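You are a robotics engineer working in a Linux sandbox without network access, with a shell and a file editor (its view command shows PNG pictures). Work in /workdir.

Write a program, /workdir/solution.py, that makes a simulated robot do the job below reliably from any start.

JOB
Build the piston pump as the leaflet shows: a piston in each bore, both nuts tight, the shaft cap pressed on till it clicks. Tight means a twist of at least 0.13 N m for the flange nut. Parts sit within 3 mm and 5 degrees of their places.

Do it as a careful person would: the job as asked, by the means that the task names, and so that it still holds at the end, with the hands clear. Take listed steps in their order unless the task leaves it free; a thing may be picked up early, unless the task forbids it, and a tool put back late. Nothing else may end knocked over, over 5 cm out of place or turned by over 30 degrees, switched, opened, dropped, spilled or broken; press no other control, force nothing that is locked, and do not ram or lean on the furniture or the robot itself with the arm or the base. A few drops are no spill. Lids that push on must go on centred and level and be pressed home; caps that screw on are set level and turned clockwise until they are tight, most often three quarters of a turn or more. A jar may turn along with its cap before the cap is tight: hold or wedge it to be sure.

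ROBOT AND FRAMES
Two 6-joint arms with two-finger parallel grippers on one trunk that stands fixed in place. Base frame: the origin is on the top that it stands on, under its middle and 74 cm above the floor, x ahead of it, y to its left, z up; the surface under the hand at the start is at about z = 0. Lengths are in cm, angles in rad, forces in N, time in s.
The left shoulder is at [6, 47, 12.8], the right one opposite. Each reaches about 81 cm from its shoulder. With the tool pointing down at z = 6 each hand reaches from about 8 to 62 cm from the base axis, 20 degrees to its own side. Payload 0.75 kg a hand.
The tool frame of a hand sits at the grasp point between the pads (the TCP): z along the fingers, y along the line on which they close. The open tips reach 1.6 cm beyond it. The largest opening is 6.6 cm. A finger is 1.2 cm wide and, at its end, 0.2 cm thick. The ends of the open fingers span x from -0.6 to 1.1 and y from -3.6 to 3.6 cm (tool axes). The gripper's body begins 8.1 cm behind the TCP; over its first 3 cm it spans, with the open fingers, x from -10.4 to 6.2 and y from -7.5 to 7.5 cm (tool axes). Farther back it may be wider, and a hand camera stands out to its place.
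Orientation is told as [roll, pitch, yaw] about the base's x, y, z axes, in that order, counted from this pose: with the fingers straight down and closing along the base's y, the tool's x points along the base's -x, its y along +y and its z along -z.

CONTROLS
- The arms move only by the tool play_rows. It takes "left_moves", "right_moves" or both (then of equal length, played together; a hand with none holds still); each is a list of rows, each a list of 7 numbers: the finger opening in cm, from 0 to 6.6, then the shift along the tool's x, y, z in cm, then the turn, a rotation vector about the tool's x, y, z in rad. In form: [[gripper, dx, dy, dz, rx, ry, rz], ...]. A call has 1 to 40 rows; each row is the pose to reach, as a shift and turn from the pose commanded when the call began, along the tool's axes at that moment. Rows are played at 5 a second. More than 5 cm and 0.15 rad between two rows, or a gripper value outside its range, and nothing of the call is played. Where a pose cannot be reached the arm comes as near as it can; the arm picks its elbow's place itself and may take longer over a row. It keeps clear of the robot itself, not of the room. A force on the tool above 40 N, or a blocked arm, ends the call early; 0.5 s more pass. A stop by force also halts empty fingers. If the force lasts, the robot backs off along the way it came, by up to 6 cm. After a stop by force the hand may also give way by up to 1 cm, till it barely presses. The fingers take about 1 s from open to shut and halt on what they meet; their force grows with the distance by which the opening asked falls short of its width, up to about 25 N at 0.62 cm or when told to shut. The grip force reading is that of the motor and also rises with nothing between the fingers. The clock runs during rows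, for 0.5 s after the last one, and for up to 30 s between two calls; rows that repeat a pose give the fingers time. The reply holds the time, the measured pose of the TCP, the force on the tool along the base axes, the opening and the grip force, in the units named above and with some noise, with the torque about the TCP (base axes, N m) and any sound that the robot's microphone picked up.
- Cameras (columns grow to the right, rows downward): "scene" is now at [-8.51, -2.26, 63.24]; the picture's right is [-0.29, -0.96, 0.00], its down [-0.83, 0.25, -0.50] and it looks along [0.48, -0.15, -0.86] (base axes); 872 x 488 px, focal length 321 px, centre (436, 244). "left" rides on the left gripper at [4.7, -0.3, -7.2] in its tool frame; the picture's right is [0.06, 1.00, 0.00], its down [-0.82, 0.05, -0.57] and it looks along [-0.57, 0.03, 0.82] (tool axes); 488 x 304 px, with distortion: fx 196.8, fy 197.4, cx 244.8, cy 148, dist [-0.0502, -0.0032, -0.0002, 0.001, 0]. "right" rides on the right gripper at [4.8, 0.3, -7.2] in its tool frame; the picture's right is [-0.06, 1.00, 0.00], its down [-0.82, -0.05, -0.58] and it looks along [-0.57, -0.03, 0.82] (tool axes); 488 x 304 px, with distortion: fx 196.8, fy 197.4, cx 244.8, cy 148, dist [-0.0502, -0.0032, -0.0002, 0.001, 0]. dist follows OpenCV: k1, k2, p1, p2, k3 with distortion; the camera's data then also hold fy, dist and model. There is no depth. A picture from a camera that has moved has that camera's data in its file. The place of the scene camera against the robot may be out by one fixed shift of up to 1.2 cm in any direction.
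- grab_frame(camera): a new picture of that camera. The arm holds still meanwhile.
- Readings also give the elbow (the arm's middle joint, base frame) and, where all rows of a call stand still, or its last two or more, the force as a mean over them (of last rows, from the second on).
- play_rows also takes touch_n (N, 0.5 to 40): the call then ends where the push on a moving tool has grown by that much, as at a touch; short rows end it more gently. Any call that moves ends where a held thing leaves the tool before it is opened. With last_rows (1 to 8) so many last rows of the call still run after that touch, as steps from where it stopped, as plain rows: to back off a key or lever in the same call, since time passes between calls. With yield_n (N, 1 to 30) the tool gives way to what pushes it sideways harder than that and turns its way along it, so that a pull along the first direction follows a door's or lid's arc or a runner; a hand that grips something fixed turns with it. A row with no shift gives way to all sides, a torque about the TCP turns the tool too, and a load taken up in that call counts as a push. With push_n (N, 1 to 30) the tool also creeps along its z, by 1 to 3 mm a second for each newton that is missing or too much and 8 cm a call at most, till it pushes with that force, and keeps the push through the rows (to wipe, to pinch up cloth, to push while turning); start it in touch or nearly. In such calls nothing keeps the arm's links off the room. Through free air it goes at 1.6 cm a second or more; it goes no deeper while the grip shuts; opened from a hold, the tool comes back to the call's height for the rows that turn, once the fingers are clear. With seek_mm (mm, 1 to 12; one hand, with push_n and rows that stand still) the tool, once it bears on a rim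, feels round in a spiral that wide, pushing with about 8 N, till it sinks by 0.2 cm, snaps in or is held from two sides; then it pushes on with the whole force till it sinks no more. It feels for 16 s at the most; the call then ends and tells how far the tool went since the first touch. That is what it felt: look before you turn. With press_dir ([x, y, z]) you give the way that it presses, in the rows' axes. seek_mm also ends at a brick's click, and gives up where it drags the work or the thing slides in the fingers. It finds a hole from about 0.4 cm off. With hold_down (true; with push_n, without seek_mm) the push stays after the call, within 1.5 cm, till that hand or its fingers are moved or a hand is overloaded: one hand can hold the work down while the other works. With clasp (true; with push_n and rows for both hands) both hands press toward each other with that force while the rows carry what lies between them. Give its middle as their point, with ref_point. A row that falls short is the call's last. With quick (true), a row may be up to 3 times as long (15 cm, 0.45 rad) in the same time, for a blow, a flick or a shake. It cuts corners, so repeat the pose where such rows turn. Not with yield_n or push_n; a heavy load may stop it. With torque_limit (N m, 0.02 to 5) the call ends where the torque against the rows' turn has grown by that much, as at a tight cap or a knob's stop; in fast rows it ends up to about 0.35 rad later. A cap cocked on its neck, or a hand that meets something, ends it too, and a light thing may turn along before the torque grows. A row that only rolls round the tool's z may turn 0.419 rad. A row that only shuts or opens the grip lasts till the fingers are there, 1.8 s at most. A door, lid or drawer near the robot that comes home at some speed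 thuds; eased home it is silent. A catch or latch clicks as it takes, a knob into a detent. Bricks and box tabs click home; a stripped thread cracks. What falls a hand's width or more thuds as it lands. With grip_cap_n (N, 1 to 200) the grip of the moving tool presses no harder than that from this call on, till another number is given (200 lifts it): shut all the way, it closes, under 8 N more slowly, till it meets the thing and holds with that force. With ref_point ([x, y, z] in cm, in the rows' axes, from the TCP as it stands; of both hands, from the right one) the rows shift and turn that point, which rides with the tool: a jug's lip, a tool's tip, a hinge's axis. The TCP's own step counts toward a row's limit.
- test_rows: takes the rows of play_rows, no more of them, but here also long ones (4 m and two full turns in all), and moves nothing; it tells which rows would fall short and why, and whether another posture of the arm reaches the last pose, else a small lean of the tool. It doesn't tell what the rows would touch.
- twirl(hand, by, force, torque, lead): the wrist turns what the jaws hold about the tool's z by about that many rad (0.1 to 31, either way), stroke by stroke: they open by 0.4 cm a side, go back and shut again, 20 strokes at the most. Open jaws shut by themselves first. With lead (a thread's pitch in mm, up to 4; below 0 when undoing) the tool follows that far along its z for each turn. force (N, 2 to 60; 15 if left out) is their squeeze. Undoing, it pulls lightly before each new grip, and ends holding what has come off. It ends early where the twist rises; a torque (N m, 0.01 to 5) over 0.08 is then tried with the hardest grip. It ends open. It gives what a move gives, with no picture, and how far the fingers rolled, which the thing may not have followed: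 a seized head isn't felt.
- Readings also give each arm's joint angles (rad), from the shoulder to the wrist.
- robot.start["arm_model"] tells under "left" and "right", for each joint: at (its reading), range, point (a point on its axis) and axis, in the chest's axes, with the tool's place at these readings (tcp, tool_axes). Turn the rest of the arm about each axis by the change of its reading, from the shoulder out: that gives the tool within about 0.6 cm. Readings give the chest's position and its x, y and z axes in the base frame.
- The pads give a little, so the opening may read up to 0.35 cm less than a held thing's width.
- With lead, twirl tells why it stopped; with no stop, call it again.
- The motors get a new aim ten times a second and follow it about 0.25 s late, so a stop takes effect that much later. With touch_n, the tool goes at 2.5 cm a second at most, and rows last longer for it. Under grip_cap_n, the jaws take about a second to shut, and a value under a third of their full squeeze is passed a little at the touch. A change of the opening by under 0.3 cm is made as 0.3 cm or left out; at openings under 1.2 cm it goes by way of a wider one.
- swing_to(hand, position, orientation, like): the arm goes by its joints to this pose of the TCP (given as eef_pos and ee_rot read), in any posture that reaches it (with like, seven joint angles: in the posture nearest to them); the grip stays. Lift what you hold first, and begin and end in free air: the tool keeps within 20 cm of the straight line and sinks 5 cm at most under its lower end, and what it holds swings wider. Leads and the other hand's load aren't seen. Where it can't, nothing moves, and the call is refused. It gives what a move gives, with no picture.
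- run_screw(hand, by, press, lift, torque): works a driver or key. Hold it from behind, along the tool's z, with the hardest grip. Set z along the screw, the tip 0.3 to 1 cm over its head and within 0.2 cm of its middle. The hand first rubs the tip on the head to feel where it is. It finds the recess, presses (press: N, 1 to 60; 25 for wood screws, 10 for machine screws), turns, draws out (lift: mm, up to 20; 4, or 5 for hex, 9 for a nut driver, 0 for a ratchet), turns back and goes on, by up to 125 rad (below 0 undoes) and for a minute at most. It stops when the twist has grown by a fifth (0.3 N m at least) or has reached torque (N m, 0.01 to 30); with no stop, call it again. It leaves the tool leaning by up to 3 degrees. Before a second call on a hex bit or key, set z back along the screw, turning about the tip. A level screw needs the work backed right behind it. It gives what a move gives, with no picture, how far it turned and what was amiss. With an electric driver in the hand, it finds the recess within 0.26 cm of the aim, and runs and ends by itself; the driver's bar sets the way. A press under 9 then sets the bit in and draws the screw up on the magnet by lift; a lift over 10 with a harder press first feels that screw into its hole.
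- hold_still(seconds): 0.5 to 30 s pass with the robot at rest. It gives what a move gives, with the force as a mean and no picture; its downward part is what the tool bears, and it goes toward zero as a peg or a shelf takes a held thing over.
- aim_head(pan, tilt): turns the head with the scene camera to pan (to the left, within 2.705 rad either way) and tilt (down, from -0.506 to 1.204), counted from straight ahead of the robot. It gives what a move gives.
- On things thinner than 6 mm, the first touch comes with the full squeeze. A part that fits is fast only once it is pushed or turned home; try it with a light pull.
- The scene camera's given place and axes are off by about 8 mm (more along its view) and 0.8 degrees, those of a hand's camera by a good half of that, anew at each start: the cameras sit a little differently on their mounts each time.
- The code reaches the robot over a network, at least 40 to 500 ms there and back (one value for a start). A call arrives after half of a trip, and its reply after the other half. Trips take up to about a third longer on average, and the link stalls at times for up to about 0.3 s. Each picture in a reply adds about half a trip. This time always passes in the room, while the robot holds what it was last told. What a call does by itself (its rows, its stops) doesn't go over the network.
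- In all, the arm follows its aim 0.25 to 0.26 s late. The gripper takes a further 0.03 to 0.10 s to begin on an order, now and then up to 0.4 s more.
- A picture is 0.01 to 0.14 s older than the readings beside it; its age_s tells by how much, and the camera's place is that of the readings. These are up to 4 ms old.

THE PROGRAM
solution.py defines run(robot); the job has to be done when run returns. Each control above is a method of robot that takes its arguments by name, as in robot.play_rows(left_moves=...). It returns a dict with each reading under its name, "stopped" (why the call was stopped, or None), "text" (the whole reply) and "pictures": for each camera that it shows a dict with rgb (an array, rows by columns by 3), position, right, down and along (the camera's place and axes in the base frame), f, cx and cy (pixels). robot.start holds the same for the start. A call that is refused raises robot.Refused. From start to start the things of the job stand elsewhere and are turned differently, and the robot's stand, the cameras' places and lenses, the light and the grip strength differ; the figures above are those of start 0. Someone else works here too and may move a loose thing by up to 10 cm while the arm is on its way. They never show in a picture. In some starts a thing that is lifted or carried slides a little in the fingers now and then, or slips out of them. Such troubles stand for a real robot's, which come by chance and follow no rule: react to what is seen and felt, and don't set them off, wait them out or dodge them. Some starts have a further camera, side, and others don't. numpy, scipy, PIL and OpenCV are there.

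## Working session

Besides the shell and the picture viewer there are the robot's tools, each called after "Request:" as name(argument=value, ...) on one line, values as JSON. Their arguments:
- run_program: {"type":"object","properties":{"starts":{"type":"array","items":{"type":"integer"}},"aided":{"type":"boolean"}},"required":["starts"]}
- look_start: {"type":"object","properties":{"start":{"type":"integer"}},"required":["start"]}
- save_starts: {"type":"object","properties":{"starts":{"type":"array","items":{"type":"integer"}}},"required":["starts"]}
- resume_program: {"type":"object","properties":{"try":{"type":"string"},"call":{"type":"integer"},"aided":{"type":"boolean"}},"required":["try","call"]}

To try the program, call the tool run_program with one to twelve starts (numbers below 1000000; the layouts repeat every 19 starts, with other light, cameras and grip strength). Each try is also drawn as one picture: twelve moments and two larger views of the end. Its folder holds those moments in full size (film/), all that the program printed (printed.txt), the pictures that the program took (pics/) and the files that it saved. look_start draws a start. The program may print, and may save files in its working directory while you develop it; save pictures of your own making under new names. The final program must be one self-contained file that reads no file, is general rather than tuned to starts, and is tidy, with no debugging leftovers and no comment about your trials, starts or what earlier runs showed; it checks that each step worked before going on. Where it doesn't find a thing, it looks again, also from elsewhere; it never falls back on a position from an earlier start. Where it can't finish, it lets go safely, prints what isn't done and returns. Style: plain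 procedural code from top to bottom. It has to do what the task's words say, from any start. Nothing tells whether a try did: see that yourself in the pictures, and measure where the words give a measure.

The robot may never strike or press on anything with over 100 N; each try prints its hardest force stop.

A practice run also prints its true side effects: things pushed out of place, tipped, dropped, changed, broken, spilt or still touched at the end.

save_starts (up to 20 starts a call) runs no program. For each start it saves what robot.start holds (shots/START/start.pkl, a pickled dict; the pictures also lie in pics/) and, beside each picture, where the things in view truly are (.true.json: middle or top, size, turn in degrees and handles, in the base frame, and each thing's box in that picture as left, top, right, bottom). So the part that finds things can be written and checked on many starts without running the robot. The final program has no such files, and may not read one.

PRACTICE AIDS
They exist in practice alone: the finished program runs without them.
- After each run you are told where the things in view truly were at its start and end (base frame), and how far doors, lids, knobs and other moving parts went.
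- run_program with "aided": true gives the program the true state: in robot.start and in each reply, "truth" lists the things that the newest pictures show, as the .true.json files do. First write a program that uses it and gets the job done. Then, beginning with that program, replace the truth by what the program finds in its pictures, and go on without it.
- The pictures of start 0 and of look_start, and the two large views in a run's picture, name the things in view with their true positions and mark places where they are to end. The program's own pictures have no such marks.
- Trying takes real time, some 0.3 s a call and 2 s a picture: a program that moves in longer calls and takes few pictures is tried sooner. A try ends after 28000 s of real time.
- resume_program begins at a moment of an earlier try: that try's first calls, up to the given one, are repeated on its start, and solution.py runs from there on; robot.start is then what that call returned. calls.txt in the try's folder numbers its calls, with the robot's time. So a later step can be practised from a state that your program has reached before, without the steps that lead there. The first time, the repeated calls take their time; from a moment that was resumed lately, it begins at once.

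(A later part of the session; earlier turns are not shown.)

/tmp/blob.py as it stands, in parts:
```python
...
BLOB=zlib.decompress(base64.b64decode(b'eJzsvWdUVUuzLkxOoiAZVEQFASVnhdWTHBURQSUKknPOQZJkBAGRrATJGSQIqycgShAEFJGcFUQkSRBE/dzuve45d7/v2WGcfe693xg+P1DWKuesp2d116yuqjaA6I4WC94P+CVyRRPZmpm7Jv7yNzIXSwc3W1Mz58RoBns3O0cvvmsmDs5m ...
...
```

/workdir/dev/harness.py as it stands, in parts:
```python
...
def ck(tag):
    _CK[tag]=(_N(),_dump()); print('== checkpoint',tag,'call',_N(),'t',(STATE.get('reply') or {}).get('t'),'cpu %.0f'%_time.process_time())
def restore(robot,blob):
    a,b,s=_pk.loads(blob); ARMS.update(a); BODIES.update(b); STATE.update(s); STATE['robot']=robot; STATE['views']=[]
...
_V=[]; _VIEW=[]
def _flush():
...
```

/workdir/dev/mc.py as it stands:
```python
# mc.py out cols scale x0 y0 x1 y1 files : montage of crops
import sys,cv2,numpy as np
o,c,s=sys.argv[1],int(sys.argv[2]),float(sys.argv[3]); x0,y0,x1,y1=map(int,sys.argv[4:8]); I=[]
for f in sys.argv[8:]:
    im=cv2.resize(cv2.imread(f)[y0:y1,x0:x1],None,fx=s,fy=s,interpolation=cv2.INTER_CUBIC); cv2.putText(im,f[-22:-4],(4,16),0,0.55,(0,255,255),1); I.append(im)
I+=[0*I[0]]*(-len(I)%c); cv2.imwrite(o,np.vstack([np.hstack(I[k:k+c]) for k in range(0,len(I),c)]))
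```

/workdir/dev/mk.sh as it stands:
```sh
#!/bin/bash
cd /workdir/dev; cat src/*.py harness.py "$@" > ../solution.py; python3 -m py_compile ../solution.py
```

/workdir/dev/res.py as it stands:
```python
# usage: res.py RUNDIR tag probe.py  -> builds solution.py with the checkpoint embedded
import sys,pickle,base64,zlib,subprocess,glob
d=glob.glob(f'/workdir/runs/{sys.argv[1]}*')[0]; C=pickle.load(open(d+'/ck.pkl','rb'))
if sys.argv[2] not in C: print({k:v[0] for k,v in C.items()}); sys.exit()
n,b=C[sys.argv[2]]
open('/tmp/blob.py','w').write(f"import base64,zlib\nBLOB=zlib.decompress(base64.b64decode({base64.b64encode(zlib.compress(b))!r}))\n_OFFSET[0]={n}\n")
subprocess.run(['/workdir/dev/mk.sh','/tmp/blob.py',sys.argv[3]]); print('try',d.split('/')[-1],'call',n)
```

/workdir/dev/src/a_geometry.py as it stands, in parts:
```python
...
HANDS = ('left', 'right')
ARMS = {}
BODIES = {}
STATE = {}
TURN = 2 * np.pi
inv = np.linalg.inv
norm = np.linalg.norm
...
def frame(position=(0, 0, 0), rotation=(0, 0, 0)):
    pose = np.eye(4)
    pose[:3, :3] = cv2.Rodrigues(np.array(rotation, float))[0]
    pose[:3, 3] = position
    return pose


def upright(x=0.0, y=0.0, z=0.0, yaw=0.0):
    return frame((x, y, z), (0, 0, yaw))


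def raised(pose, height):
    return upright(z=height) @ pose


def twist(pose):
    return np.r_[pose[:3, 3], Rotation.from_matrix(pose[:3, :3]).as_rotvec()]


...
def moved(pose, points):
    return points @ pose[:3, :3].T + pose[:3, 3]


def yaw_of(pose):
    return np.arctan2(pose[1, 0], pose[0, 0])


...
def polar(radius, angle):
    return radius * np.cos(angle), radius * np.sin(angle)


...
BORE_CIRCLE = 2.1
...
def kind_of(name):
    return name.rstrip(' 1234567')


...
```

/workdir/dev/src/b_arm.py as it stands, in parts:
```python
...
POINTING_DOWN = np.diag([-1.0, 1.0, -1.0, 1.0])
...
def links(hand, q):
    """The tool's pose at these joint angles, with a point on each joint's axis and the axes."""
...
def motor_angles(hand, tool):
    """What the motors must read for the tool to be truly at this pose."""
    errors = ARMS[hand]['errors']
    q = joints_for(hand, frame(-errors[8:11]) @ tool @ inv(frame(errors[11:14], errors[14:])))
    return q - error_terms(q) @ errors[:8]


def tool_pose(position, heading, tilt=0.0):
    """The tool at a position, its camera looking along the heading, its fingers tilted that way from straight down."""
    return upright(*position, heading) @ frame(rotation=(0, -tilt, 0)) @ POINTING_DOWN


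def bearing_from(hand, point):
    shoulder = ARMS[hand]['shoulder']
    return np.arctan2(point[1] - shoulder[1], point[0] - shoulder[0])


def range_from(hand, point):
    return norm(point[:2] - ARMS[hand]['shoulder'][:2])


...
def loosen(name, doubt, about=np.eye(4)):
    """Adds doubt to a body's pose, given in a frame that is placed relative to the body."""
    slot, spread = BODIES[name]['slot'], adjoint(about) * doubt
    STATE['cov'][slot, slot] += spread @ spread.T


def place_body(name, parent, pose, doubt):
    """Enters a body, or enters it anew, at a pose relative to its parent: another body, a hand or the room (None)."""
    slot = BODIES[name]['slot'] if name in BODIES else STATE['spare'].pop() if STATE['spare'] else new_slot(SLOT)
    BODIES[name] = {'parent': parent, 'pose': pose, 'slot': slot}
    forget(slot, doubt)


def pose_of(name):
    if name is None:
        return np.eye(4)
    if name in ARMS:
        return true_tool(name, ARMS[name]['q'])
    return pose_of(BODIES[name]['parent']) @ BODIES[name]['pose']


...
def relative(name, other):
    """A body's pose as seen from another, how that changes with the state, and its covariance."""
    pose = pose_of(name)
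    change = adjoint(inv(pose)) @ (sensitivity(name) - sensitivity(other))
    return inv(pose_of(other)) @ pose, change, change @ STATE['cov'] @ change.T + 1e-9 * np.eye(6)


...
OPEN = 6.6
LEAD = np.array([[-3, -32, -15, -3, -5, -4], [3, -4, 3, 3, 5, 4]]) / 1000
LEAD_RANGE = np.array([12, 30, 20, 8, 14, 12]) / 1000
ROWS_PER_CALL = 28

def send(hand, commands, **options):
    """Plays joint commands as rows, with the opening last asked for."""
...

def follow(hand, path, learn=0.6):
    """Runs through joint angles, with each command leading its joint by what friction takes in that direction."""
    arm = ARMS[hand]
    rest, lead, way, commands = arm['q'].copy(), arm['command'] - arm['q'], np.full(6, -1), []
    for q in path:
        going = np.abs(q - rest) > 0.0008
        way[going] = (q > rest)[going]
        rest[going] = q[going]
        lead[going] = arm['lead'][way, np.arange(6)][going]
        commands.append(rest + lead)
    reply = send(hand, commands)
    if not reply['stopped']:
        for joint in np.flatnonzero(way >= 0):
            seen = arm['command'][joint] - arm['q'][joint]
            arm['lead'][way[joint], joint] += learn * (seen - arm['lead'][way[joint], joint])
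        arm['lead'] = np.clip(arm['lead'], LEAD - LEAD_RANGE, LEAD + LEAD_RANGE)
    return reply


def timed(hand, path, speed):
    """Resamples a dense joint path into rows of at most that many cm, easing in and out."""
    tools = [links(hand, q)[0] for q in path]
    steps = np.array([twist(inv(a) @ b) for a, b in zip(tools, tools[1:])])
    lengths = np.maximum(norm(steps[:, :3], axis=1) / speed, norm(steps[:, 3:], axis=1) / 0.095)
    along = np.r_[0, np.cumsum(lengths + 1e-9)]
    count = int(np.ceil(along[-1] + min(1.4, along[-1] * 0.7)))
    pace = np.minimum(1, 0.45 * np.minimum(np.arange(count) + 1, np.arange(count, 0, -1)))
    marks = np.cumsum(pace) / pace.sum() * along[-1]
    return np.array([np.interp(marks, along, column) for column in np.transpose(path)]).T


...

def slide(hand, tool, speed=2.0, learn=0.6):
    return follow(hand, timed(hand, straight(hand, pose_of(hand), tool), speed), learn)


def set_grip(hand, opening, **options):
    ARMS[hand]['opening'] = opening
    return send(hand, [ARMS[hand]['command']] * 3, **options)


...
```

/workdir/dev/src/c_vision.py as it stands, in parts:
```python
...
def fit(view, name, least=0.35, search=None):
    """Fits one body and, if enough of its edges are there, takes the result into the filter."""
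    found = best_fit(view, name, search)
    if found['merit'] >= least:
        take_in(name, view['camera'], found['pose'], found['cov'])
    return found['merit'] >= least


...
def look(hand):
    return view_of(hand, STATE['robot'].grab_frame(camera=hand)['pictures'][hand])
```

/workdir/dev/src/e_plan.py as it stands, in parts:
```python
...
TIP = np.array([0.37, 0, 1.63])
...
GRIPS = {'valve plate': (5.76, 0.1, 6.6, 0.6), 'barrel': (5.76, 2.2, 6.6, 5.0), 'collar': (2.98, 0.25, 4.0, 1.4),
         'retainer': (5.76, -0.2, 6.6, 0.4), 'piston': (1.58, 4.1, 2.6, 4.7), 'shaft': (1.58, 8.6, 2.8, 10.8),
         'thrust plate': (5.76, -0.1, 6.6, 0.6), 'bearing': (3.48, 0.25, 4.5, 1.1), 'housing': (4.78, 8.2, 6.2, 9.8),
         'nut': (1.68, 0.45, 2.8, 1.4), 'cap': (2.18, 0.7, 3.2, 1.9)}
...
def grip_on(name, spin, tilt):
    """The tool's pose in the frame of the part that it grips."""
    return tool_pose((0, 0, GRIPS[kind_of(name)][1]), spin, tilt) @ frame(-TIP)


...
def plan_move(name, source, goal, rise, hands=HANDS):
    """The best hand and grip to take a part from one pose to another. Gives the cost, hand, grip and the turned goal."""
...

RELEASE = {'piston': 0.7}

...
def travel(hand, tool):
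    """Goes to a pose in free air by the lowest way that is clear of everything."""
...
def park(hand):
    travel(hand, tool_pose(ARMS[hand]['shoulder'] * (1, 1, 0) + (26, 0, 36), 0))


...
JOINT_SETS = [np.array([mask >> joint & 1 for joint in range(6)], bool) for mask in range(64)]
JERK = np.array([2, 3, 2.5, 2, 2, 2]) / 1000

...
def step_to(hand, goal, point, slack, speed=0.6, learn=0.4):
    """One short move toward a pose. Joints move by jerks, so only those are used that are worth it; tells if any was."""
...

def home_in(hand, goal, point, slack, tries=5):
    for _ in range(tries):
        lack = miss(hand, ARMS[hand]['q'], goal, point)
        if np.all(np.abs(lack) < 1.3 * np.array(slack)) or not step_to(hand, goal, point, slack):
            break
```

```bash
cd /workdir/dev; python3 - <<'EOF'
s=open('src/b_arm.py').read()
a=s.index("LEAD = np.array"); b=s.index("ROWS_PER_CALL")
s=s[:a]+'''# How far a command has to lead its joint to lower or to raise the angle, and how that grows with the arm's reach.
LEAD = np.array([[-3, -33, -15, -3, -5, -4], [3, -1, 3, 3, 6, 4]]) / 1000
LEAD_PER_CM = np.array([[0, -0.85, 0, 0, 0, 0], [0, -0.4, 0, 0, 0, 0]]) / 1000
LEAD_RANGE = np.array([4, 20, 12, 4, 5, 5]) / 1000
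'''+s[b:]
a=s.index("def follow("); b=s.index("def timed(")
s=s[:a]+'''def leads(hand, q):
    """The leads that lower, hold and raise each joint's angle in this posture."""
    lower, higher = ARMS[hand]['lead'] + LEAD_PER_CM * (range_from(hand, links(hand, q)[1][3]) - 35)
    return np.array([lower, (lower + higher) / 2, higher])


def follow(hand, path, learn=0.4):
    """Runs through joint angles, with each command leading its joint by what friction takes in that direction."""
    arm = ARMS[hand]
    rest, way, run, commands = arm['q'].copy(), np.ones(6, int), np.zeros(6), []
    for q in path:
        going = np.abs(q - rest) > 0.0008
        heading = np.where(going, 2 * (q > rest), way)
        run = np.where(heading == way, run, 0) + going * np.abs(q - rest)
        way, rest = heading, np.where(going, q, rest)
        commands.append(rest + leads(hand, q)[way, np.arange(6)])
    reply = send(hand, commands)
    if not reply['stopped']:
        shares = np.where(np.array([[0], [2]]) == way, 1, 0.3) * (run > 0.012)
        arm['lead'] = np.clip(arm['lead'] + learn * shares * (rest - arm['q']), LEAD - LEAD_RANGE, LEAD + LEAD_RANGE)
    return reply


'''+s[b:]
s=s.replace("def slide(hand, tool, speed=2.0, learn=0.6)","def slide(hand, tool, speed=2.0, learn=0.4)")
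open('src/b_arm.py','w').write(s)
s=open('src/e_plan.py').read()
s=s.replace("'piston': (1.58, 4.1, 2.6, 4.7)","'piston': (1.58, 3.6, 2.6, 4.7)").replace("RELEASE = {'piston': 0.7}","RELEASE = {'piston': 1.3}")
s=s.replace("JERK = np.array([2, 3, 2.5, 2, 2, 2]) / 1000","JERK = np.array([1, 2.5, 2, 1.5, 2, 2]) / 1000")
s=s.replace("def home_in(hand, goal, point, slack, tries=5):","def home_in(hand, goal, point, slack, tries=5, learn=0.4):").replace("not step_to(hand, goal, point, slack):","not step_to(hand, goal, point, slack, learn=learn):").replace("< 1.3 * np.array(slack)","< 1.5 * np.array(slack)")
open('src/e_plan.py','w').write(s)
EOF
cat > src/g_work.py <<'EOF'
# ---------------------------------------------------------------- taking and putting

ROUGH = np.array([0.07, 0.07, 0.15, 0.015, 0.015, 0.02])
FINE = np.array([0.027, 0.027, 0.15, 0.04, 0.04, 0.015])
SINKING = np.array([0.04, 0.04, 0.15, 0.03, 0.03, 0.02])
IN_GRIP = np.array([0.05, 0.03, 0.06, 0.012, 0.01, 0.015])
IN_PLACE = np.array([0.05, 0.05, 0.03, 0.008, 0.008, 0.03])


def levelled(pose):
    return upright(*pose[:3, 3], yaw_of(pose))


def refit(view, names):
    return {name: fit(view, name) for name in names if name in BODIES}


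def assembled():
    return [name for name in BODIES if BODIES[name]['parent'] in ('base', 'barrel') and name != 'leaflet']


def take(name, hand, grip):
    arm = ARMS[hand]
    width, height, arm['opening'], top = GRIPS[kind_of(name)]
    rack = BODIES[name]['parent']
    travel(hand, raised(levelled(pose_of(name)) @ grip, top - height + 2.5))
    refit(look(hand), [rack, name])
    step_to(hand, raised(levelled(pose_of(name)) @ grip, top - height + 0.6), TIP, ROUGH)
    refit(look(hand), [hand + ' fingers', rack, name])
    goal = levelled(pose_of(name)) @ grip
    home_in(hand, raised(goal, top - height + 0.4), TIP, ROUGH)
    home_in(hand, goal, TIP, ROUGH * (0.7, 0.7, 0.5, 1, 1, 1))
    set_grip(hand, 0)
    held = inv(pose_of(hand)) @ pose_of(name)
    held = frame((0, -moved(held, np.array([0, 0, height]))[1], 0)) @ held
    place_body(name, hand, held, np.zeros(6))
    loosen(name, IN_GRIP, inv(held) @ frame(TIP))
    arm['held'] = name
    slide(hand, raised(pose_of(hand), 4.0), 1.0)
    refit(look(hand), [name])


def aim(name, carrier, seat, height):
    """The tool's pose that holds a part this high over its seat, in line with what guides it there."""
    pose = raised(levelled(pose_of(carrier)) @ seat, height)
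    if kind_of(name) in ('thrust plate', 'bearing', 'cap'):
        shaft = pose_of('shaft')
        pose[:2, 3] = (shaft[:3, 3] + shaft[:3, 2] * min(10.8, pose[2, 3] - shaft[2, 3]))[:2]
    if kind_of(name) == 'piston' and height > 3.7:
        holes = moved(pose_of('retainer'), np.array([(*polar(BORE_CIRCLE, k * TURN / 7), 0.4) for k in range(7)]))
        pose[:2, 3] += 0.7 * (holes[norm(holes - pose[:3, 3], axis=1).argmin()] - pose[:3, 3])[:2]
    return pose @ inv(BODIES[name]['pose'])


def height_over(name, carrier, seat):
    return (inv(seat) @ relative(name, carrier)[0])[2, 3]


def sink(name, carrier, seat, lowest, offset):
    """Lowers a held part in short steps until it is down or stops following. Gives its height over the seat."""
    hand, foot = BODIES[name]['parent'], BODIES[name]['pose'][:3, 3]
    height, stalls = height_over(name, carrier, seat), 0
    while height > lowest + 0.12 and stalls < 2:
        wanted = max(height - 0.8, lowest - 0.3 * (lowest == 0))
        step_to(hand, frame(offset) @ aim(name, carrier, seat, wanted), foot, SINKING, learn=0)
        before, height = height, height_over(name, carrier, seat)
        stalls = stalls + 1 if before - height < 0.3 * (before - wanted) else 0
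        print('   wanted %.2f at' % wanted, twist(inv(seat) @ relative(name, carrier)[0]), STATE['reply'][hand + '_force'])
        if stalls and height < lowest + 0.28:
            break
    return height


def check_hold(name):
    hand = BODIES[name]['parent']
    loosen(name, IN_GRIP / 4, inv(BODIES[name]['pose']) @ frame(TIP))
    refit(look(hand), [name, 'base'] + [other for other in ('retainer', 'barrel', 'shaft', 'housing') if other in assembled()])


def put(name, carrier, seat, entry):
    hand, kind = BODIES[name]['parent'], kind_of(name)
    arm, lowest = ARMS[hand], RELEASE.get(kind, 0)
    travel(hand, aim(name, carrier, seat, entry + 2.2))
    check_hold(name)
    home_in(hand, aim(name, carrier, seat, entry + 1.1), BODIES[name]['pose'][:3, 3], ROUGH * (1, 1, 1.3, 0.6, 0.6, 0.6), 3)
    height = entry
    for attempt in range(6):
        check_hold(name)
        offset = (*polar(0.07 * (attempt > 1), 2.4 * attempt), 0)
        home_in(hand, frame(offset) @ aim(name, carrier, seat, height + 0.45), BODIES[name]['pose'][:3, 3], FINE, 10, 0.4 * (attempt == 0))
        height = sink(name, carrier, seat, lowest, offset)
        if height < lowest + 0.28:
            break
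        print('   STUCK')
        look(hand)
        step_to(hand, raised(pose_of(hand), 0.45), TIP, SINKING, learn=0)
    else:
        return False
    if kind in ('nut', 'cap'):
        return True
    set_grip(hand, GRIPS[kind][2])
    arm['held'] = None
    place_body(name, carrier, seat, IN_PLACE * ((0.5, 0.5, 1, 2.5, 2.5, 1) if kind == 'shaft' else 1))
    slide(hand, raised(pose_of(hand), max(3, entry + 1)), 1.0)
    for other in ('retainer', 'barrel', 'shaft'):
        if other in assembled():
            loosen(other, IN_PLACE * (0.5, 0.5, 0, 0.5, 0.5, 0.5))
    refit(look(hand), ['base', name] + [other for other in ('retainer', 'barrel', 'shaft') if other in assembled() and other != name])
    print('   rests at', twist(inv(seat) @ BODIES[name]['pose']))
    return True


def move(name, carrier, seat, entry):
    cost, hand, grip, goal = plan_move(name, levelled(pose_of(name)), levelled(pose_of(carrier)) @ seat, entry + 1.5)
    print('MOVE', name, hand, 'cost %.2f tilt %.2f' % (cost, np.arccos(-grip[2, 2])))
    other = HANDS[hand == 'left']
    if STATE.get('busy') == other:
        park(other)
    STATE['busy'] = hand
    take(name, hand, grip)
    ck(name + ' taken')
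    done = put(name, carrier, inv(levelled(pose_of(carrier))) @ goal, entry)
    ck(name)
    return done
EOF
cat > p3.py <<'EOF'
def main(robot):
    restore(robot,BLOB); _V.append(1)
    for h in HANDS: ARMS[h]['lead']=LEAD.copy()
    for k in range(7):
        if not move(f'piston {k+1}','barrel',upright(*polar(2.1,k*TURN/7),0.95),4.35): return _flush()
    for a in (('shaft','barrel',upright(z=1.0),4.0),('thrust plate','barrel',upright(z=5.65),6.15),('bearing','barrel',upright(z=6.25),5.55),('housing','base',upright(z=4),12.4)):
        if not move(*a): break
    _flush()
EOF
python3 res.py 008 retainer p3.py
```

```text
try 008_start0 call 166
```

Request:
resume_program(try="008_start0", call=166)

```text
start 0: the program ran to its end; ended at 326 s after 68 calls; force stops 0; side effects: pump piston is still touched; picture: runs/011_start0/film.png
truly, at the start (base frame, cm): valve plate middle [43.1, 32.2, 2.7], turned -99.0 degrees; cylinder barrel middle [9.4, -13.6, 2.5], turned -91.0 degrees; guide collar middle [19.4, -20.8, 1.9], turned -91.0 degrees; retainer plate middle [41.8, 23.8, 2.6], turned -99.0 degrees; piston middle [5.6, 26.7, 3.6], turned -106.0 degrees; piston middle [4.5, 22.9, 3.6], turned -106.0 degrees; piston middle [3.4, 19.0, 3.6], turned -106.0 degrees; piston middle [2.3, 15.2, 3.6], turned -106.0 degrees; piston middle [8.9, 23.7, 3.6], turned -106.0 degrees; piston middle [7.8, 19.9, 3.6], turned -106.0 degrees; piston middle [6.7, 16.0, 3.6], turned -106.0 degrees; drive shaft middle [19.2, -31.8, 6.6], turned -91.0 degrees; thrust plate middle [40.5, 15.4, 2.7], turned -99.0 degrees; shaft bearing middle [19.1, -26.3, 1.8], turned -91.0 degrees; pump housing middle [31.3, -31.8, 4.9], turned -99.0 degrees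; flange nut middle [14.6, -20.7, 1.9], turned -91.0 degrees
truly, at the end (base frame, cm): valve plate middle [23.5, 0.0, 4.3], turned -88.0 degrees; cylinder barrel middle [23.5, 0.0, 7.1], turned -89.0 degrees; guide collar middle [23.5, 0.1, 9.3], turned -89.0 degrees; retainer plate middle [24.0, 0.2, 9.9], turned -139.0 degrees; piston middle [25.8, 0.6, 11.1], turned -82.0 degrees; piston middle [4.5, 22.9, 3.6], turned -106.0 degrees; piston middle [3.4, 19.0, 3.6], turned -106.0 degrees; piston middle [2.3, 15.2, 3.6], turned -106.0 degrees; piston middle [8.9, 23.7, 3.6], turned -106.0 degrees; piston middle [7.8, 19.9, 3.6], turned -106.0 degrees; piston middle [6.7, 16.0, 3.6], turned -106.0 degrees; drive shaft middle [19.2, -31.8, 6.6], turned -91.0 degrees; thrust plate middle [40.5, 15.4, 2.7], turned -99.0 degrees; shaft bearing middle [19.1, -26.3, 1.8], turned -91.0 degrees; pump housing middle [31.3, -31.8, 4.9], turned -99.0 degrees; flange nut middle [14.6, -20.7, 1.9], turned -91.0 degrees
004 -0.001] dq [ 0  0 -5 -7 10  0]
    step 217 [-0.054 -0.088  0.121] -> [ 0.071 -0.079 -0.061 -0.011 -0.008 -0.001] dq [ 0 -2 -3 -5  5  1]
    step 218 [ 0.071 -0.079 -0.061] -> [-0.042  0.051 -0.14  -0.005 -0.002 -0.001] dq [-1 -2  1  3 -7 -1]
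    step 219 [-0.042  0.051 -0.14 ] -> [-0.053  0.049  0.057 -0.007 -0.004 -0.001] dq [ 1  4  0 -1 -1  1]
    step 220 [-0.053  0.049  0.057] -> [ 0.001 -0.23   0.164 -0.021 -0.006 -0.001] dq [ 0  3 -1  3 12  0]
    step 221 [ 0.001 -0.23   0.164] -> [ 0.001  0.002 -0.148 -0.013 -0.007 -0.001] dq [  0   0 -11  -4   3   0]
    step 222 [ 0.001  0.002 -0.8  ] -> [-0.094  0.183 -0.348 -0.011 -0.006 -0.001] dq [  0   7   2   0 -12   0]
   wanted 2.72 at [ 0.201 -0.006  3.062 -0.005  0.013  0.001] [-1.8, 5.8, 1.6]
    step 223 [-0.094  0.183 -0.801] -> [-0.114  0.057 -0.739 -0.018 -0.009 -0.   ] dq [ 2  4 -5  0  9  2]
   wanted 2.26 at [ 0.081  0.035  3.001 -0.007  0.021  0.   ] [-3.6, 6.1, 3.2]
    step 224 [-0.114  0.057 -0.801] -> [-0.129  0.053 -0.794 -0.021 -0.01  -0.002] dq [ 0  3 -5  0  5 -2]
   wanted 2.20 at [ 0.079  0.05   2.994 -0.007  0.024  0.002] [-2.8, 8.7, 7.2]
   STUCK
  look 225
    step 226 [0.   0.   0.45] -> [ 0.01  -0.044  0.342 -0.003 -0.    -0.001] dq [ 0  0 -4  1  6 -1]
  look 227
    fit piston 1     0.46/0.71 [-0.021  0.008 -0.001  0.002  0.004  0.   ]
    fit base         0.81/0.26 [ 0.014  0.035  0.064  0.001 -0.001 -0.001]
    fit retainer     0.18/0.65 [-0.048 -0.011 -0.013  0.002 -0.003  0.   ]
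    fit barrel       0.41/0.16 [ 0.008  0.01  -0.003 -0.     0.001  0.   ]
    step 228 [ 0.022 -0.03   0.392] -> [ 0.016  0.019  0.252 -0.026 -0.009 -0.003] dq [ 0  0 -5 -1  3  0]
    step 229 [0.016 0.019 0.252] -> [ 0.013  0.018  0.174 -0.024 -0.008 -0.003] dq [ 0 -2  1  0 -1  0]
    step 230 [ 0.013  0.018 -0.8  ] -> [-0.068  0.19  -0.429 -0.022 -0.009 -0.003] dq [ 1  7  1 -1 -9  1]
   wanted 2.47 at [ 0.25   0.089  2.898 -0.005  0.024  0.003] [-2.3, 6.9, 2.1]
    step 231 [-0.068  0.19  -0.8  ] -> [-0.113  0.211 -0.847  0.016  0.009 -0.004] dq [  0 -43  72   2 -71  -1]
   wanted 2.10 at [ 0.278  0.131  2.945  0.007 -0.017  0.004] [4.1, -10.0, 6.7]
    step 232 [-0.113  0.211 -0.8  ] -> [-0.048  0.082 -0.78   0.009  0.005 -0.004] dq [ 0  3 -5 -1 11  1]
   wanted 2.14 at [ 0.14   0.087  2.925  0.003 -0.008  0.004] [-1.6, 5.9, 6.2]
   STUCK
  look 233
    step 234 [0.   0.   0.45] -> [ 0.033 -0.035  0.348 -0.003  0.001  0.   ] dq [-1  0 -3  2  6 -1]
== checkpoint piston 1 call 234 t 325.4 cpu 3
```

```bash
cd /workdir/runs/011_start0; sed -n 1,75p printed.txt | cut -c1-150; ls *.jpg | tr '\n' ' '
```

```text
MOVE piston 1 left cost 0.36 tilt 0.00
  travel 167 miss [ 0.033  0.08   0.044  0.003 -0.001  0.004] lead [ -2 -24   3  -2   1   2] [0.1, -5.1, 0.5]
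  look 168
    fit piston rack  0.66/0.76 [ 0.092  0.061  0.076  0.001 -0.002  0.   ]
    fit piston 1     0.69/0.84 [ 0.014 -0.022 -0.033 -0.004 -0.    -0.001]
    step 169 [ 0.045 -0.052 -1.8  ] -> [-0.046  0.043 -0.    -0.005  0.001  0.001] dq [  5  44  33   0 -70   2]
  look 170
    fit left fingers 0.81/1.00 [-0.001 -0.001  0.001 -0.    -0.    -0.   ]
    fit piston rack  0.67/0.74 [-0.001 -0.007 -0.003 -0.     0.001  0.   ]
    fit piston 1     0.66/0.82 [ 0.006  0.022 -0.028  0.004  0.002  0.001]
    step 171 [-0.027  0.048 -1.665] -> [-0.047 -0.031  0.04  -0.003  0.001  0.002] dq [  0  36  38   1 -74  -1]
  grip 172 0 -> width 1.28 force 25.3 dq [ 1 -1  4  0 -5  1] [-0.1, -0.4, 2.3]
  look 174
    fit piston 1     0.53/0.83 [ 0.063 -0.005  0.065  0.004 -0.011 -0.   ]
== checkpoint piston 1 taken call 174 t 252.0 cpu 1
  travel 175 miss [ 0.018 -0.095 -0.254  0.005  0.003  0.005] lead [  3   0 -24  -3  10  -3] [-4.6, 9.5, -4.0]
  look 176
    fit piston 1     0.52/0.78 [ 0.013  0.01  -0.005  0.001  0.001  0.   ]
    fit base         0.88/0.23 [-0.02  -0.    -0.065  0.001  0.    -0.   ]
    fit retainer     0.90/0.89 [-0.02  -0.006  0.016  0.002 -0.005 -0.001]
    fit barrel       0.39/0.17 [-0.009 -0.009  0.003  0.004 -0.001  0.   ]
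    step 177 [-0.008 -0.021 -1.357] -> [-0.054  0.008  0.016  0.004  0.005 -0.003] dq [ -1   2  42   3 -42  -9]
  look 178
    fit piston 1     0.57/0.78 [ 0.01   0.017 -0.01   0.003  0.003  0.   ]
    fit base         0.87/0.22 [ 0.028 -0.006  0.01   0.    -0.001 -0.   ]
    fit retainer     0.87/0.82 [ 0.002 -0.011  0.027  0.001 -0.002  0.   ]
    fit barrel       0.52/0.14 [ 0.003  0.011  0.005  0.001 -0.    -0.   ]
    step 179 [-0.084  0.03  -0.586] -> [-0.061  0.005  0.163 -0.011 -0.001 -0.003] dq [ 1 13  3 -2 -3  2]
    step 180 [-0.061  0.005  0.163] -> [-0.014 -0.055  0.189 -0.015 -0.002 -0.003] dq [-1  1 -1  0  4  0]
    step 181 [-0.014 -0.055  0.189] -> [-0.004 -0.055  0.119 -0.015 -0.002 -0.003] dq [ 0  0 -2  0  2  0]
    step 182 [-0.004 -0.055  0.119] -> [-0.012 -0.037  0.052 -0.013 -0.001 -0.003] dq [ 0 -1  0  1 -1  0]
    step 183 [-0.012 -0.037 -0.8  ] -> [-0.103  0.121 -0.029 -0.02  -0.003 -0.002] dq [ 0 16 -2  0 -8  1]
   wanted 3.95 at [0.101 0.05  3.976 0.    0.022 0.002] [-3.1, 7.9, -0.8]
    step 184 [-0.063  0.081 -0.801] -> [-0.146  0.019 -0.146 -0.032 -0.006 -0.004] dq [ 1 14 -2  2  1 -1]
   wanted 3.18 at [ 0.052  0.142  3.322 -0.001  0.035  0.004] [-0.8, 2.5, 2.4]
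    step 185 [-0.146  0.019 -0.801] -> [-0.111  0.053 -0.626 -0.034 -0.011 -0.004] dq [ 1  5 -2 -4  1  1]
   wanted 2.52 at [ 0.079  0.103  3.147 -0.005  0.037  0.004] [-2.8, 9.2, 5.2]
    step 186 [-0.111  0.053 -0.801] -> [-0.045  0.168 -0.745 -0.035 -0.014 -0.005] dq [-1  6 -9 -3  5 -1]
   wanted 2.35 at [ 0.182  0.019  3.091 -0.009  0.039  0.005] [-3.0, 7.8, 5.3]
   STUCK
  look 187
    step 188 [0.   0.   0.45] -> [ 0.032 -0.034  0.358 -0.003  0.    -0.   ] dq [-1  1 -4  2  6 -1]
  look 189
    fit piston 1     0.44/0.71 [ 0.021 -0.025  0.004 -0.007  0.    -0.   ]
    fit base         0.84/0.26 [-0.004  0.018 -0.015  0.001 -0.    -0.001]
    fit retainer     0.24/0.69 [-0.022  0.016 -0.009 -0.001 -0.004 -0.   ]
    fit barrel       0.57/0.09 [-0.001  0.004  0.001 -0.    -0.    -0.   ]
    step 190 [0.016 0.166 0.361] -> [-0.03  -0.051  0.197 -0.042 -0.02  -0.004] dq [ 0 -2 -1  5  9  1]
    step 191 [-0.03  -0.051  0.197] -> [ 0.039 -0.052  0.147 -0.042 -0.02  -0.004] dq [-1 -1  0  0  1 -1]
    step 192 [ 0.039 -0.052  0.147] -> [ 0.023  0.001  0.072 -0.038 -0.021 -0.004] dq [ 1 -2  1 -2 -3  1]
    step 193 [ 0.023  0.001 -0.8  ] -> [-0.034  0.046 -0.407  0.005  0.001 -0.004] dq [ -1 -49  96   4 -95  -1]
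   wanted 2.67 at [ 0.06   0.028  3.075  0.    -0.004  0.004] [4.7, -9.9, 3.7]
    step 194 [-0.034  0.046 -0.8  ] -> [-0.086  0.067 -0.759  0.006  0.004 -0.005] dq [ 0  1  0  2 -2 -1]
   wanted 2.28 at [ 0.088  0.076  3.033  0.002 -0.004  0.005] [-1.3, 5.1, 6.0]
    step 195 [-0.086  0.067 -0.801] -> [-0.126  0.107 -0.731  0.006  0.004 -0.005] dq [ 0  2 -2  0 -1  0]
   wanted 2.23 at [ 0.134  0.109  2.963  0.002 -0.004  0.005] [-0.2, 2.9, 6.2]
   STUCK
  look 196
    step 197 [0.   0.   0.45] -> [ 0.05  -0.051  0.378 -0.003 -0.    -0.001] dq [-1  0 -2  1  5 -2]
  look 198
    fit piston 1     0.42/0.66 [0.006 0.024 0.022 0.005 0.003 0.   ]
    fit base         0.85/0.24 [-0.021  0.001 -0.02  -0.     0.     0.   ]
    fit retainer     0.18/0.65 [-0.007  0.014 -0.011  0.     0.    -0.   ]
    fit barrel       0.32/0.18 [-0.005 -0.029  0.001  0.001  0.001  0.   ]
    step 199 [-0.102  0.009  0.341] -> [-0.031  0.01   0.087  0.003  0.007 -0.005] dq [ 0 -4 -2 -2  3 -1]
    step 200 [-0.031  0.01  -0.801] -> [-0.031 -0.074 -0.517 -0.002  0.003 -0.005] dq [ 1  4  3 -2 -1  2]
   wanted 2.53 at [0.01  0.038 3.042 0.003 0.004 0.005] [0.2, 1.6, 4.9]
    step 201 [-0.031 -0.074 -0.8  ] -> [-0.101 -0.028 -0.759 -0.003  0.005 -0.005] dq [ 0  3 -3  2  0  0]
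   wanted 2.24 at [0.067 0.1   3.001 0.005 0.004 0.005] [-1.7, 7.1, 7.4]
    step 202 [-0.101 -0.028 -0.8  ] -> [-0.124  0.031 -0.778 -0.001  0.005 -0.005] dq [ 0  1  0  0 -2  0]
   wanted 2.20 at [0.129 0.114 2.978 0.005 0.002 0.005] [-1.5, 5.8, 8.0]
   STUCK
  look 203
    step 204 [0.   0.   0.45] -> [ 0.032 -0.037  0.381 -0.002  0.     0.001] dq [-1 -1 -1  1  3  0]
  look 205
o168.jpg o170.jpg o174.jpg o176.jpg o178.jpg o187.jpg o189.jpg o196.jpg o198.jpg o203.jpg o205.jpg o213.jpg o215.jpg o225.jpg o227.jpg o233.jpg 
```

```bash
cd /workdir/runs/011_start0; python3 /workdir/dev/mc.py /tmp/m.png 3 1.6 380 90 700 400 o174.jpg o176.jpg o178.jpg o187.jpg o189.jpg o227.jpg; ls pics | head -30 | tr '\n' ' '
```

```text
199_left.json 199_left.png 201_left.json 201_left.png 203_left.json 203_left.png 208_left.json 208_left.png 210_left.json 210_left.png 212_left.json 212_left.png 222_left.json 222_left.png 224_left.json 224_left.png 232_left.json 232_left.png 234_left.json 234_left.png 239_left.json 239_left.png 241_left.json 241_left.png 250_left.json 250_left.png 252_left.json 252_left.png 263_left.json 263_left.png 
```

View /tmp/m.png

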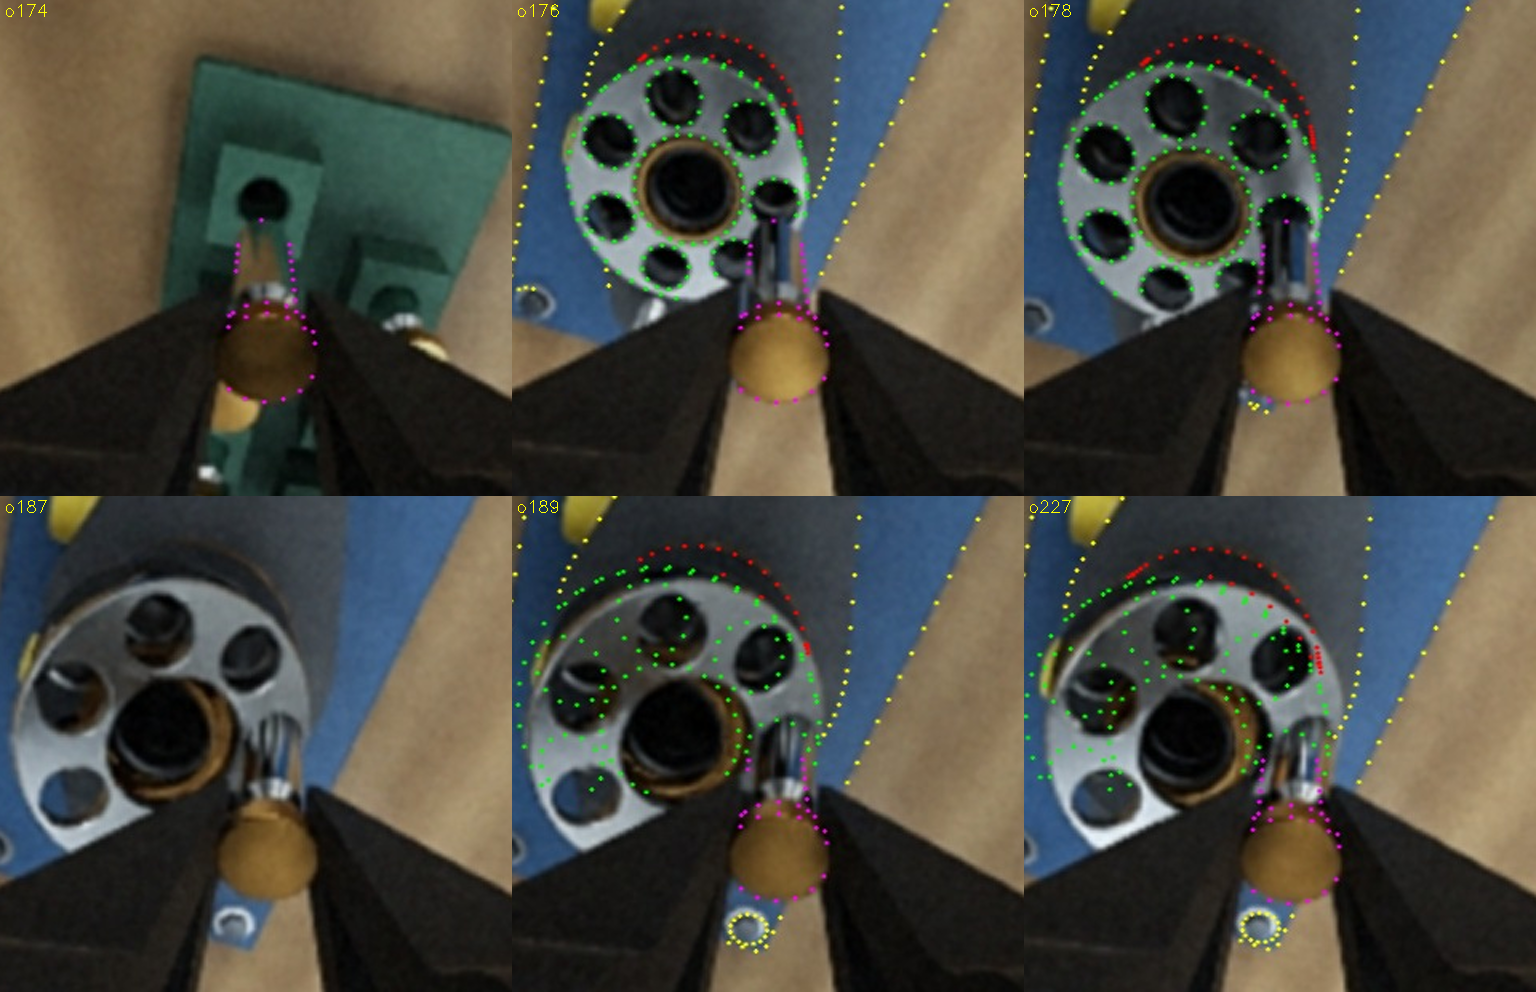

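```bash
cd /workdir/dev; cat > p4.py <<'EOF'
def main(robot):
    restore(robot,BLOB); _V.append(1)
    for h in HANDS: ARMS[h]['lead']=LEAD.copy()
    name,hand='piston 1','left'
    seat=upright(*polar(2.1,0),0.95); goal=levelled(pose_of('barrel'))@seat
    g=grip_on(name,0,0); G=goal@upright(yaw=-yaw_of(goal)-0.1)
    c,_,grip,_=plan_move(name,levelled(pose_of(name)),goal,6,['left'])
    take(name,hand,grip)
    seat=inv(levelled(pose_of('barrel')))@G@upright(yaw=-yaw_of(grip@POINTING_DOWN))
    P=goal[:3,3]+(0,0,5)
    travel(hand,aim(name,'barrel',seat,6.5))
    W=tool_pose(P,bearing_from('right',P)+0.15,0.9)@frame((-0.8,0,-9.5)); print(motor_angles('right',W))
    travel('right',W)
    for h in (6.5,5.4,4.8):
        home_in(hand,aim(name,'barrel',seat,h),BODIES[name]['pose'][:3,3],FINE,8)
        check_hold(name); print('held',twist(inv(seat)@relative(name,'barrel')[0]))
        ck('a%.1f'%h)
        v=look('right'); refit(v,['base','barrel','retainer',name]); print('held',twist(inv(seat)@relative(name,'barrel')[0]))
    _flush()
    travel('right',tool_pose(P+(0,-6,12),bearing_from('right',P),0.9)@frame((-0.8,0,-14))); look('right')
    travel('right',tool_pose(P+(0,0,8),bearing_from('right',P)-0.7,0.7)@frame((-0.8,0,-17))); look('right')
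    _flush()
EOF
python3 res.py 008 retainer p4.py
```

```text
try 008_start0 call 166
```

Request:
resume_program(try="008_start0", call=166)

```text
start 0: the program ran to its end; ended at 285 s after 30 calls; force stops 0; side effects: pump piston is still touched; picture: runs/012_start0/film.png
truly, at the start (base frame, cm): valve plate middle [43.1, 32.2, 2.7], turned -99.0 degrees; cylinder barrel middle [9.4, -13.6, 2.5], turned -91.0 degrees; guide collar middle [19.4, -20.8, 1.9], turned -91.0 degrees; retainer plate middle [41.8, 23.8, 2.6], turned -99.0 degrees; piston middle [5.6, 26.7, 3.6], turned -106.0 degrees; piston middle [4.5, 22.9, 3.6], turned -106.0 degrees; piston middle [3.4, 19.0, 3.6], turned -106.0 degrees; piston middle [2.3, 15.2, 3.6], turned -106.0 degrees; piston middle [8.9, 23.7, 3.6], turned -106.0 degrees; piston middle [7.8, 19.9, 3.6], turned -106.0 degrees; piston middle [6.7, 16.0, 3.6], turned -106.0 degrees; drive shaft middle [19.2, -31.8, 6.6], turned -91.0 degrees; thrust plate middle [40.5, 15.4, 2.7], turned -99.0 degrees; shaft bearing middle [19.1, -26.3, 1.8], turned -91.0 degrees; pump housing middle [31.3, -31.8, 4.9], turned -99.0 degrees; flange nut middle [14.6, -20.7, 1.9], turned -91.0 degrees
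truly, at the end (base frame, cm): valve plate middle [23.5, 0.0, 4.3], turned -88.0 degrees; cylinder barrel middle [23.5, 0.0, 7.1], turned -89.0 degrees; guide collar middle [23.5, 0.0, 9.3], turned -89.0 degrees; retainer plate middle [23.5, 0.0, 9.8], turned -141.0 degrees; piston middle [25.6, 0.4, 12.5], turned -15.0 degrees; piston middle [4.5, 22.9, 3.6], turned -106.0 degrees; piston middle [3.4, 19.0, 3.6], turned -106.0 degrees; piston middle [2.3, 15.2, 3.6], turned -106.0 degrees; piston middle [8.9, 23.7, 3.6], turned -106.0 degrees; piston middle [7.8, 19.9, 3.6], turned -106.0 degrees; piston middle [6.7, 16.0, 3.6], turned -106.0 degrees; drive shaft middle [19.2, -31.8, 6.6], turned -91.0 degrees; thrust plate middle [40.5, 15.4, 2.7], turned -99.0 degrees; shaft bearing middle [19.1, -26.3, 1.8], turned -91.0 degrees; pump housing middle [31.3, -31.8, 4.9], turned -99.0 degrees; flange nut middle [14.6, -20.7, 1.9], turned -91.0 degrees
143] -> [ 0.039  0.052 -0.093 -0.014 -0.007 -0.   ] dq [ 0  0  1  0 -2  0]
    step 182 [ 0.039  0.052 -0.093] -> [-0.077  0.063 -0.071 -0.016 -0.004 -0.   ] dq [ 0  3 -4  4  2  0]
    step 183 [-0.077  0.063 -0.071] -> [-0.016  0.033 -0.053 -0.016 -0.006 -0.   ] dq [ 0 -1  3 -2 -1  0]
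  look 184
    fit piston 1     0.62/0.93 [ 0.012  0.003 -0.017 -0.002  0.001 -0.   ]
    fit base         0.76/0.66 [ 0.    -0.024 -0.004 -0.001 -0.     0.   ]
    fit retainer     0.86/0.95 [ 0.006  0.001  0.004  0.     0.    -0.   ]
held [-0.048  0.015  5.376  0.015  0.013  0.   ]
== checkpoint a5.4 call 184 t 269.7 cpu 2
  look 185
    fit base         0.76/0.13 [ 0.018  0.006 -0.016 -0.    -0.001 -0.   ]
    fit barrel       0.75/0.33 [-0.006 -0.019  0.009  0.001  0.001  0.   ]
    fit retainer     0.68/1.00 [-0.009 -0.003 -0.003 -0.001 -0.001  0.   ]
    fit piston 1     0.67/0.49 [-0.028  0.008  0.032  0.001  0.     0.   ]
held [-0.074  0.022  5.411  0.015  0.013  0.   ]
    step 186 [ 0.024 -0.015 -0.611] -> [ 0.052 -0.127  0.062 -0.03  -0.014  0.   ] dq [ 0 10  5  0 -1  1]
    step 187 [ 0.052 -0.127  0.062] -> [-0.05   0.14   0.084 -0.02  -0.01  -0.001] dq [  0   1  -2   0 -10  -1]
    step 188 [-0.05   0.14   0.084] -> [-0.02   0.079  0.091 -0.022 -0.012  0.   ] dq [ 0  0  0 -1  2  1]
    step 189 [-0.02   0.079  0.091] -> [-0.01   0.069  0.091 -0.022 -0.012 -0.   ] dq [ 0 -1  1  0  0  0]
    step 190 [-0.01   0.069  0.091] -> [-0.011  0.049  0.09  -0.024 -0.012  0.   ] dq [ 0  1 -2  1  3  0]
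    step: none [-0.011  0.049  0.09  -0.024 -0.012  0.   ]
  look 191
    fit piston 1     0.62/0.93 [ 0.002  0.024 -0.017  0.005  0.001  0.001]
    fit base         0.76/0.66 [-0.032  0.012  0.014 -0.     0.001  0.001]
    fit retainer     0.85/0.93 [-0.001 -0.005  0.004  0.    -0.     0.   ]
held [-0.022 -0.007  4.652  0.026  0.019  0.001]
== checkpoint a4.8 call 191 t 276.5 cpu 2
  look 192
    fit base         0.75/0.13 [-0.011  0.016  0.025  0.     0.001  0.001]
    fit barrel       0.72/0.35 [-0.005  0.004  0.015 -0.     0.001  0.001]
    fit retainer     0.68/0.95 [-0.006 -0.007 -0.004 -0.    -0.     0.   ]
    fit piston 1     0.54/0.50 [ 0.004  0.005 -0.026 -0.    -0.     0.   ]
held [-0.017 -0.005  4.626  0.025  0.018  0.   ]
  travel 193 miss [ 0.033  0.013  0.142  0.001 -0.001 -0.003] lead [  6 -19 -20 -11   6  14] [0.1, -0.2, -4.6]
  look 194
  travel 195 miss [ 0.051  0.089 -0.025 -0.004  0.002  0.005] lead [  2   2 -22  -2   5   0] [0.7, -7.4, -4.5]
  look 196
```

```bash
cd /workdir/runs/012_start0; grep -v step printed.txt | cut -c1-150; ls *.jpg pics | tr '\n' ' '
```

```text
  travel 167 miss [ 0.023  0.07   0.045  0.003 -0.001  0.006] lead [ -2 -23   2  -2   1  -1] [-0.6, -5.3, 0.2]
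  look 168
    fit piston rack  0.65/0.77 [ 0.092  0.054  0.071  0.001 -0.002  0.   ]
    fit piston 1     0.70/0.84 [ 0.013 -0.024 -0.028 -0.004  0.     0.   ]
  look 170
    fit left fingers 0.80/1.00 [-0.001 -0.001  0.001 -0.    -0.    -0.   ]
    fit piston rack  0.68/0.74 [ 0.    -0.004  0.005 -0.001  0.    -0.   ]
    fit piston 1     0.68/0.82 [ 0.008  0.018 -0.034  0.002  0.     0.   ]
  grip 172 0 -> width 1.43 force 25.3 dq [ 1  2  0  0 -3  8] [0.1, 0.0, 12.0]
  look 174
    fit piston 1     0.59/0.98 [ 0.066  0.084  0.029  0.023 -0.008  0.   ]
  travel 175 miss [-0.021 -0.055 -0.144 -0.002  0.001 -0.   ] lead [ 3 -9 -9 -3 -2 -4] [-4.6, 9.2, -3.9]
[ 1.062 -0.118  2.169  0.796  0.281 -0.953]
  travel 176 miss [ 0.032  0.139  0.1    0.002 -0.004 -0.004] lead [  8   3   0 -12 -13  14] [0.6, 0.5, 3.1]
  look 178
    fit piston 1     0.72/0.93 [ 0.012 -0.027  0.019 -0.006 -0.005  0.   ]
    fit base         0.74/0.67 [ 0.008 -0.072 -0.025 -0.003 -0.     0.   ]
    fit retainer     0.88/0.96 [-0.008  0.003  0.025  0.001  0.     0.   ]
held [ 0.029  0.019  6.666  0.001 -0.004  0.002]
== checkpoint a6.5 call 178 t 263.4 cpu 1
  look 179
    fit base         0.71/0.11 [-0.121  0.067 -0.003  0.     0.003 -0.003]
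    fit barrel       0.81/0.31 [-0.036 -0.083  0.034  0.002 -0.    -0.   ]
    fit retainer     0.69/1.00 [-0.015 -0.013  0.038 -0.003 -0.006 -0.001]
    fit piston 1     0.58/0.51 [-0.015 -0.007  0.054  0.001 -0.001 -0.   ]
held [ 0.014  0.045  6.728 -0.    -0.005  0.001]
  look 184
    fit piston 1     0.62/0.93 [ 0.012  0.003 -0.017 -0.002  0.001 -0.   ]
    fit base         0.76/0.66 [ 0.    -0.024 -0.004 -0.001 -0.     0.   ]
    fit retainer     0.86/0.95 [ 0.006  0.001  0.004  0.     0.    -0.   ]
held [-0.048  0.015  5.376  0.015  0.013  0.   ]
== checkpoint a5.4 call 184 t 269.7 cpu 2
  look 185
    fit base         0.76/0.13 [ 0.018  0.006 -0.016 -0.    -0.001 -0.   ]
    fit barrel       0.75/0.33 [-0.006 -0.019  0.009  0.001  0.001  0.   ]
    fit retainer     0.68/1.00 [-0.009 -0.003 -0.003 -0.001 -0.001  0.   ]
    fit piston 1     0.67/0.49 [-0.028  0.008  0.032  0.001  0.     0.   ]
held [-0.074  0.022  5.411  0.015  0.013  0.   ]
  look 191
    fit piston 1     0.62/0.93 [ 0.002  0.024 -0.017  0.005  0.001  0.001]
    fit base         0.76/0.66 [-0.032  0.012  0.014 -0.     0.001  0.001]
    fit retainer     0.85/0.93 [-0.001 -0.005  0.004  0.    -0.     0.   ]
held [-0.022 -0.007  4.652  0.026  0.019  0.001]
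== checkpoint a4.8 call 191 t 276.5 cpu 2
  look 192
    fit base         0.75/0.13 [-0.011  0.016  0.025  0.     0.001  0.001]
    fit barrel       0.72/0.35 [-0.005  0.004  0.015 -0.     0.001  0.001]
    fit retainer     0.68/0.95 [-0.006 -0.007 -0.004 -0.    -0.     0.   ]
    fit piston 1     0.54/0.50 [ 0.004  0.005 -0.026 -0.    -0.     0.   ]
held [-0.017 -0.005  4.626  0.025  0.018  0.   ]
  travel 193 miss [ 0.033  0.013  0.142  0.001 -0.001 -0.003] lead [  6 -19 -20 -11   6  14] [0.1, -0.2, -4.6]
  look 194
  travel 195 miss [ 0.051  0.089 -0.025 -0.004  0.002  0.005] lead [  2   2 -22  -2   5   0] [0.7, -7.4, -4.5]
  look 196
o168.jpg o170.jpg o174.jpg o178.jpg o179.jpg o184.jpg o185.jpg o191.jpg o192.jpg o194.jpg o196.jpg  pics: 199_left.json 199_left.png 201_left.json 201_left.png 203_left.json 203_left.png 208_left.json 208_left.png 212_left.json 212_left.png 213_right.json 213_right.png 219_left.json 219_left.png 220_right.json 220_right.png 226_left.json 226_left.png 227_right.json 227_right.png 229_right.json 229_right.png 232_right.json 232_right.png 
```

```bash
cd /workdir/runs/012_start0; python3 /workdir/dev/mc.py /tmp/a.png 3 2.4 430 100 690 400 o179.jpg o185.jpg o192.jpg;  python3 /workdir/dev/mc.py /tmp/b.png 3 4.8 189 34 319 184 pics/213_right.png pics/220_right.png pics/227_right.png; python3 -c "
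import cv2,numpy as np
a,b=cv2.imread('/tmp/a.png'),cv2.imread('/tmp/b.png'); cv2.imwrite('/tmp/m.png',np.vstack([a,b[:, :a.shape[1]]]))
I=[cv2.resize((255*(cv2.imread(f)/255.)**0.6).astype(np.uint8),None,fx=2,fy=2,interpolation=cv2.INTER_CUBIC) for f in ('pics/229_right.png','pics/232_right.png')]; cv2.imwrite('/tmp/n.png',np.hstack(I))"
```

```text
(no output)
```

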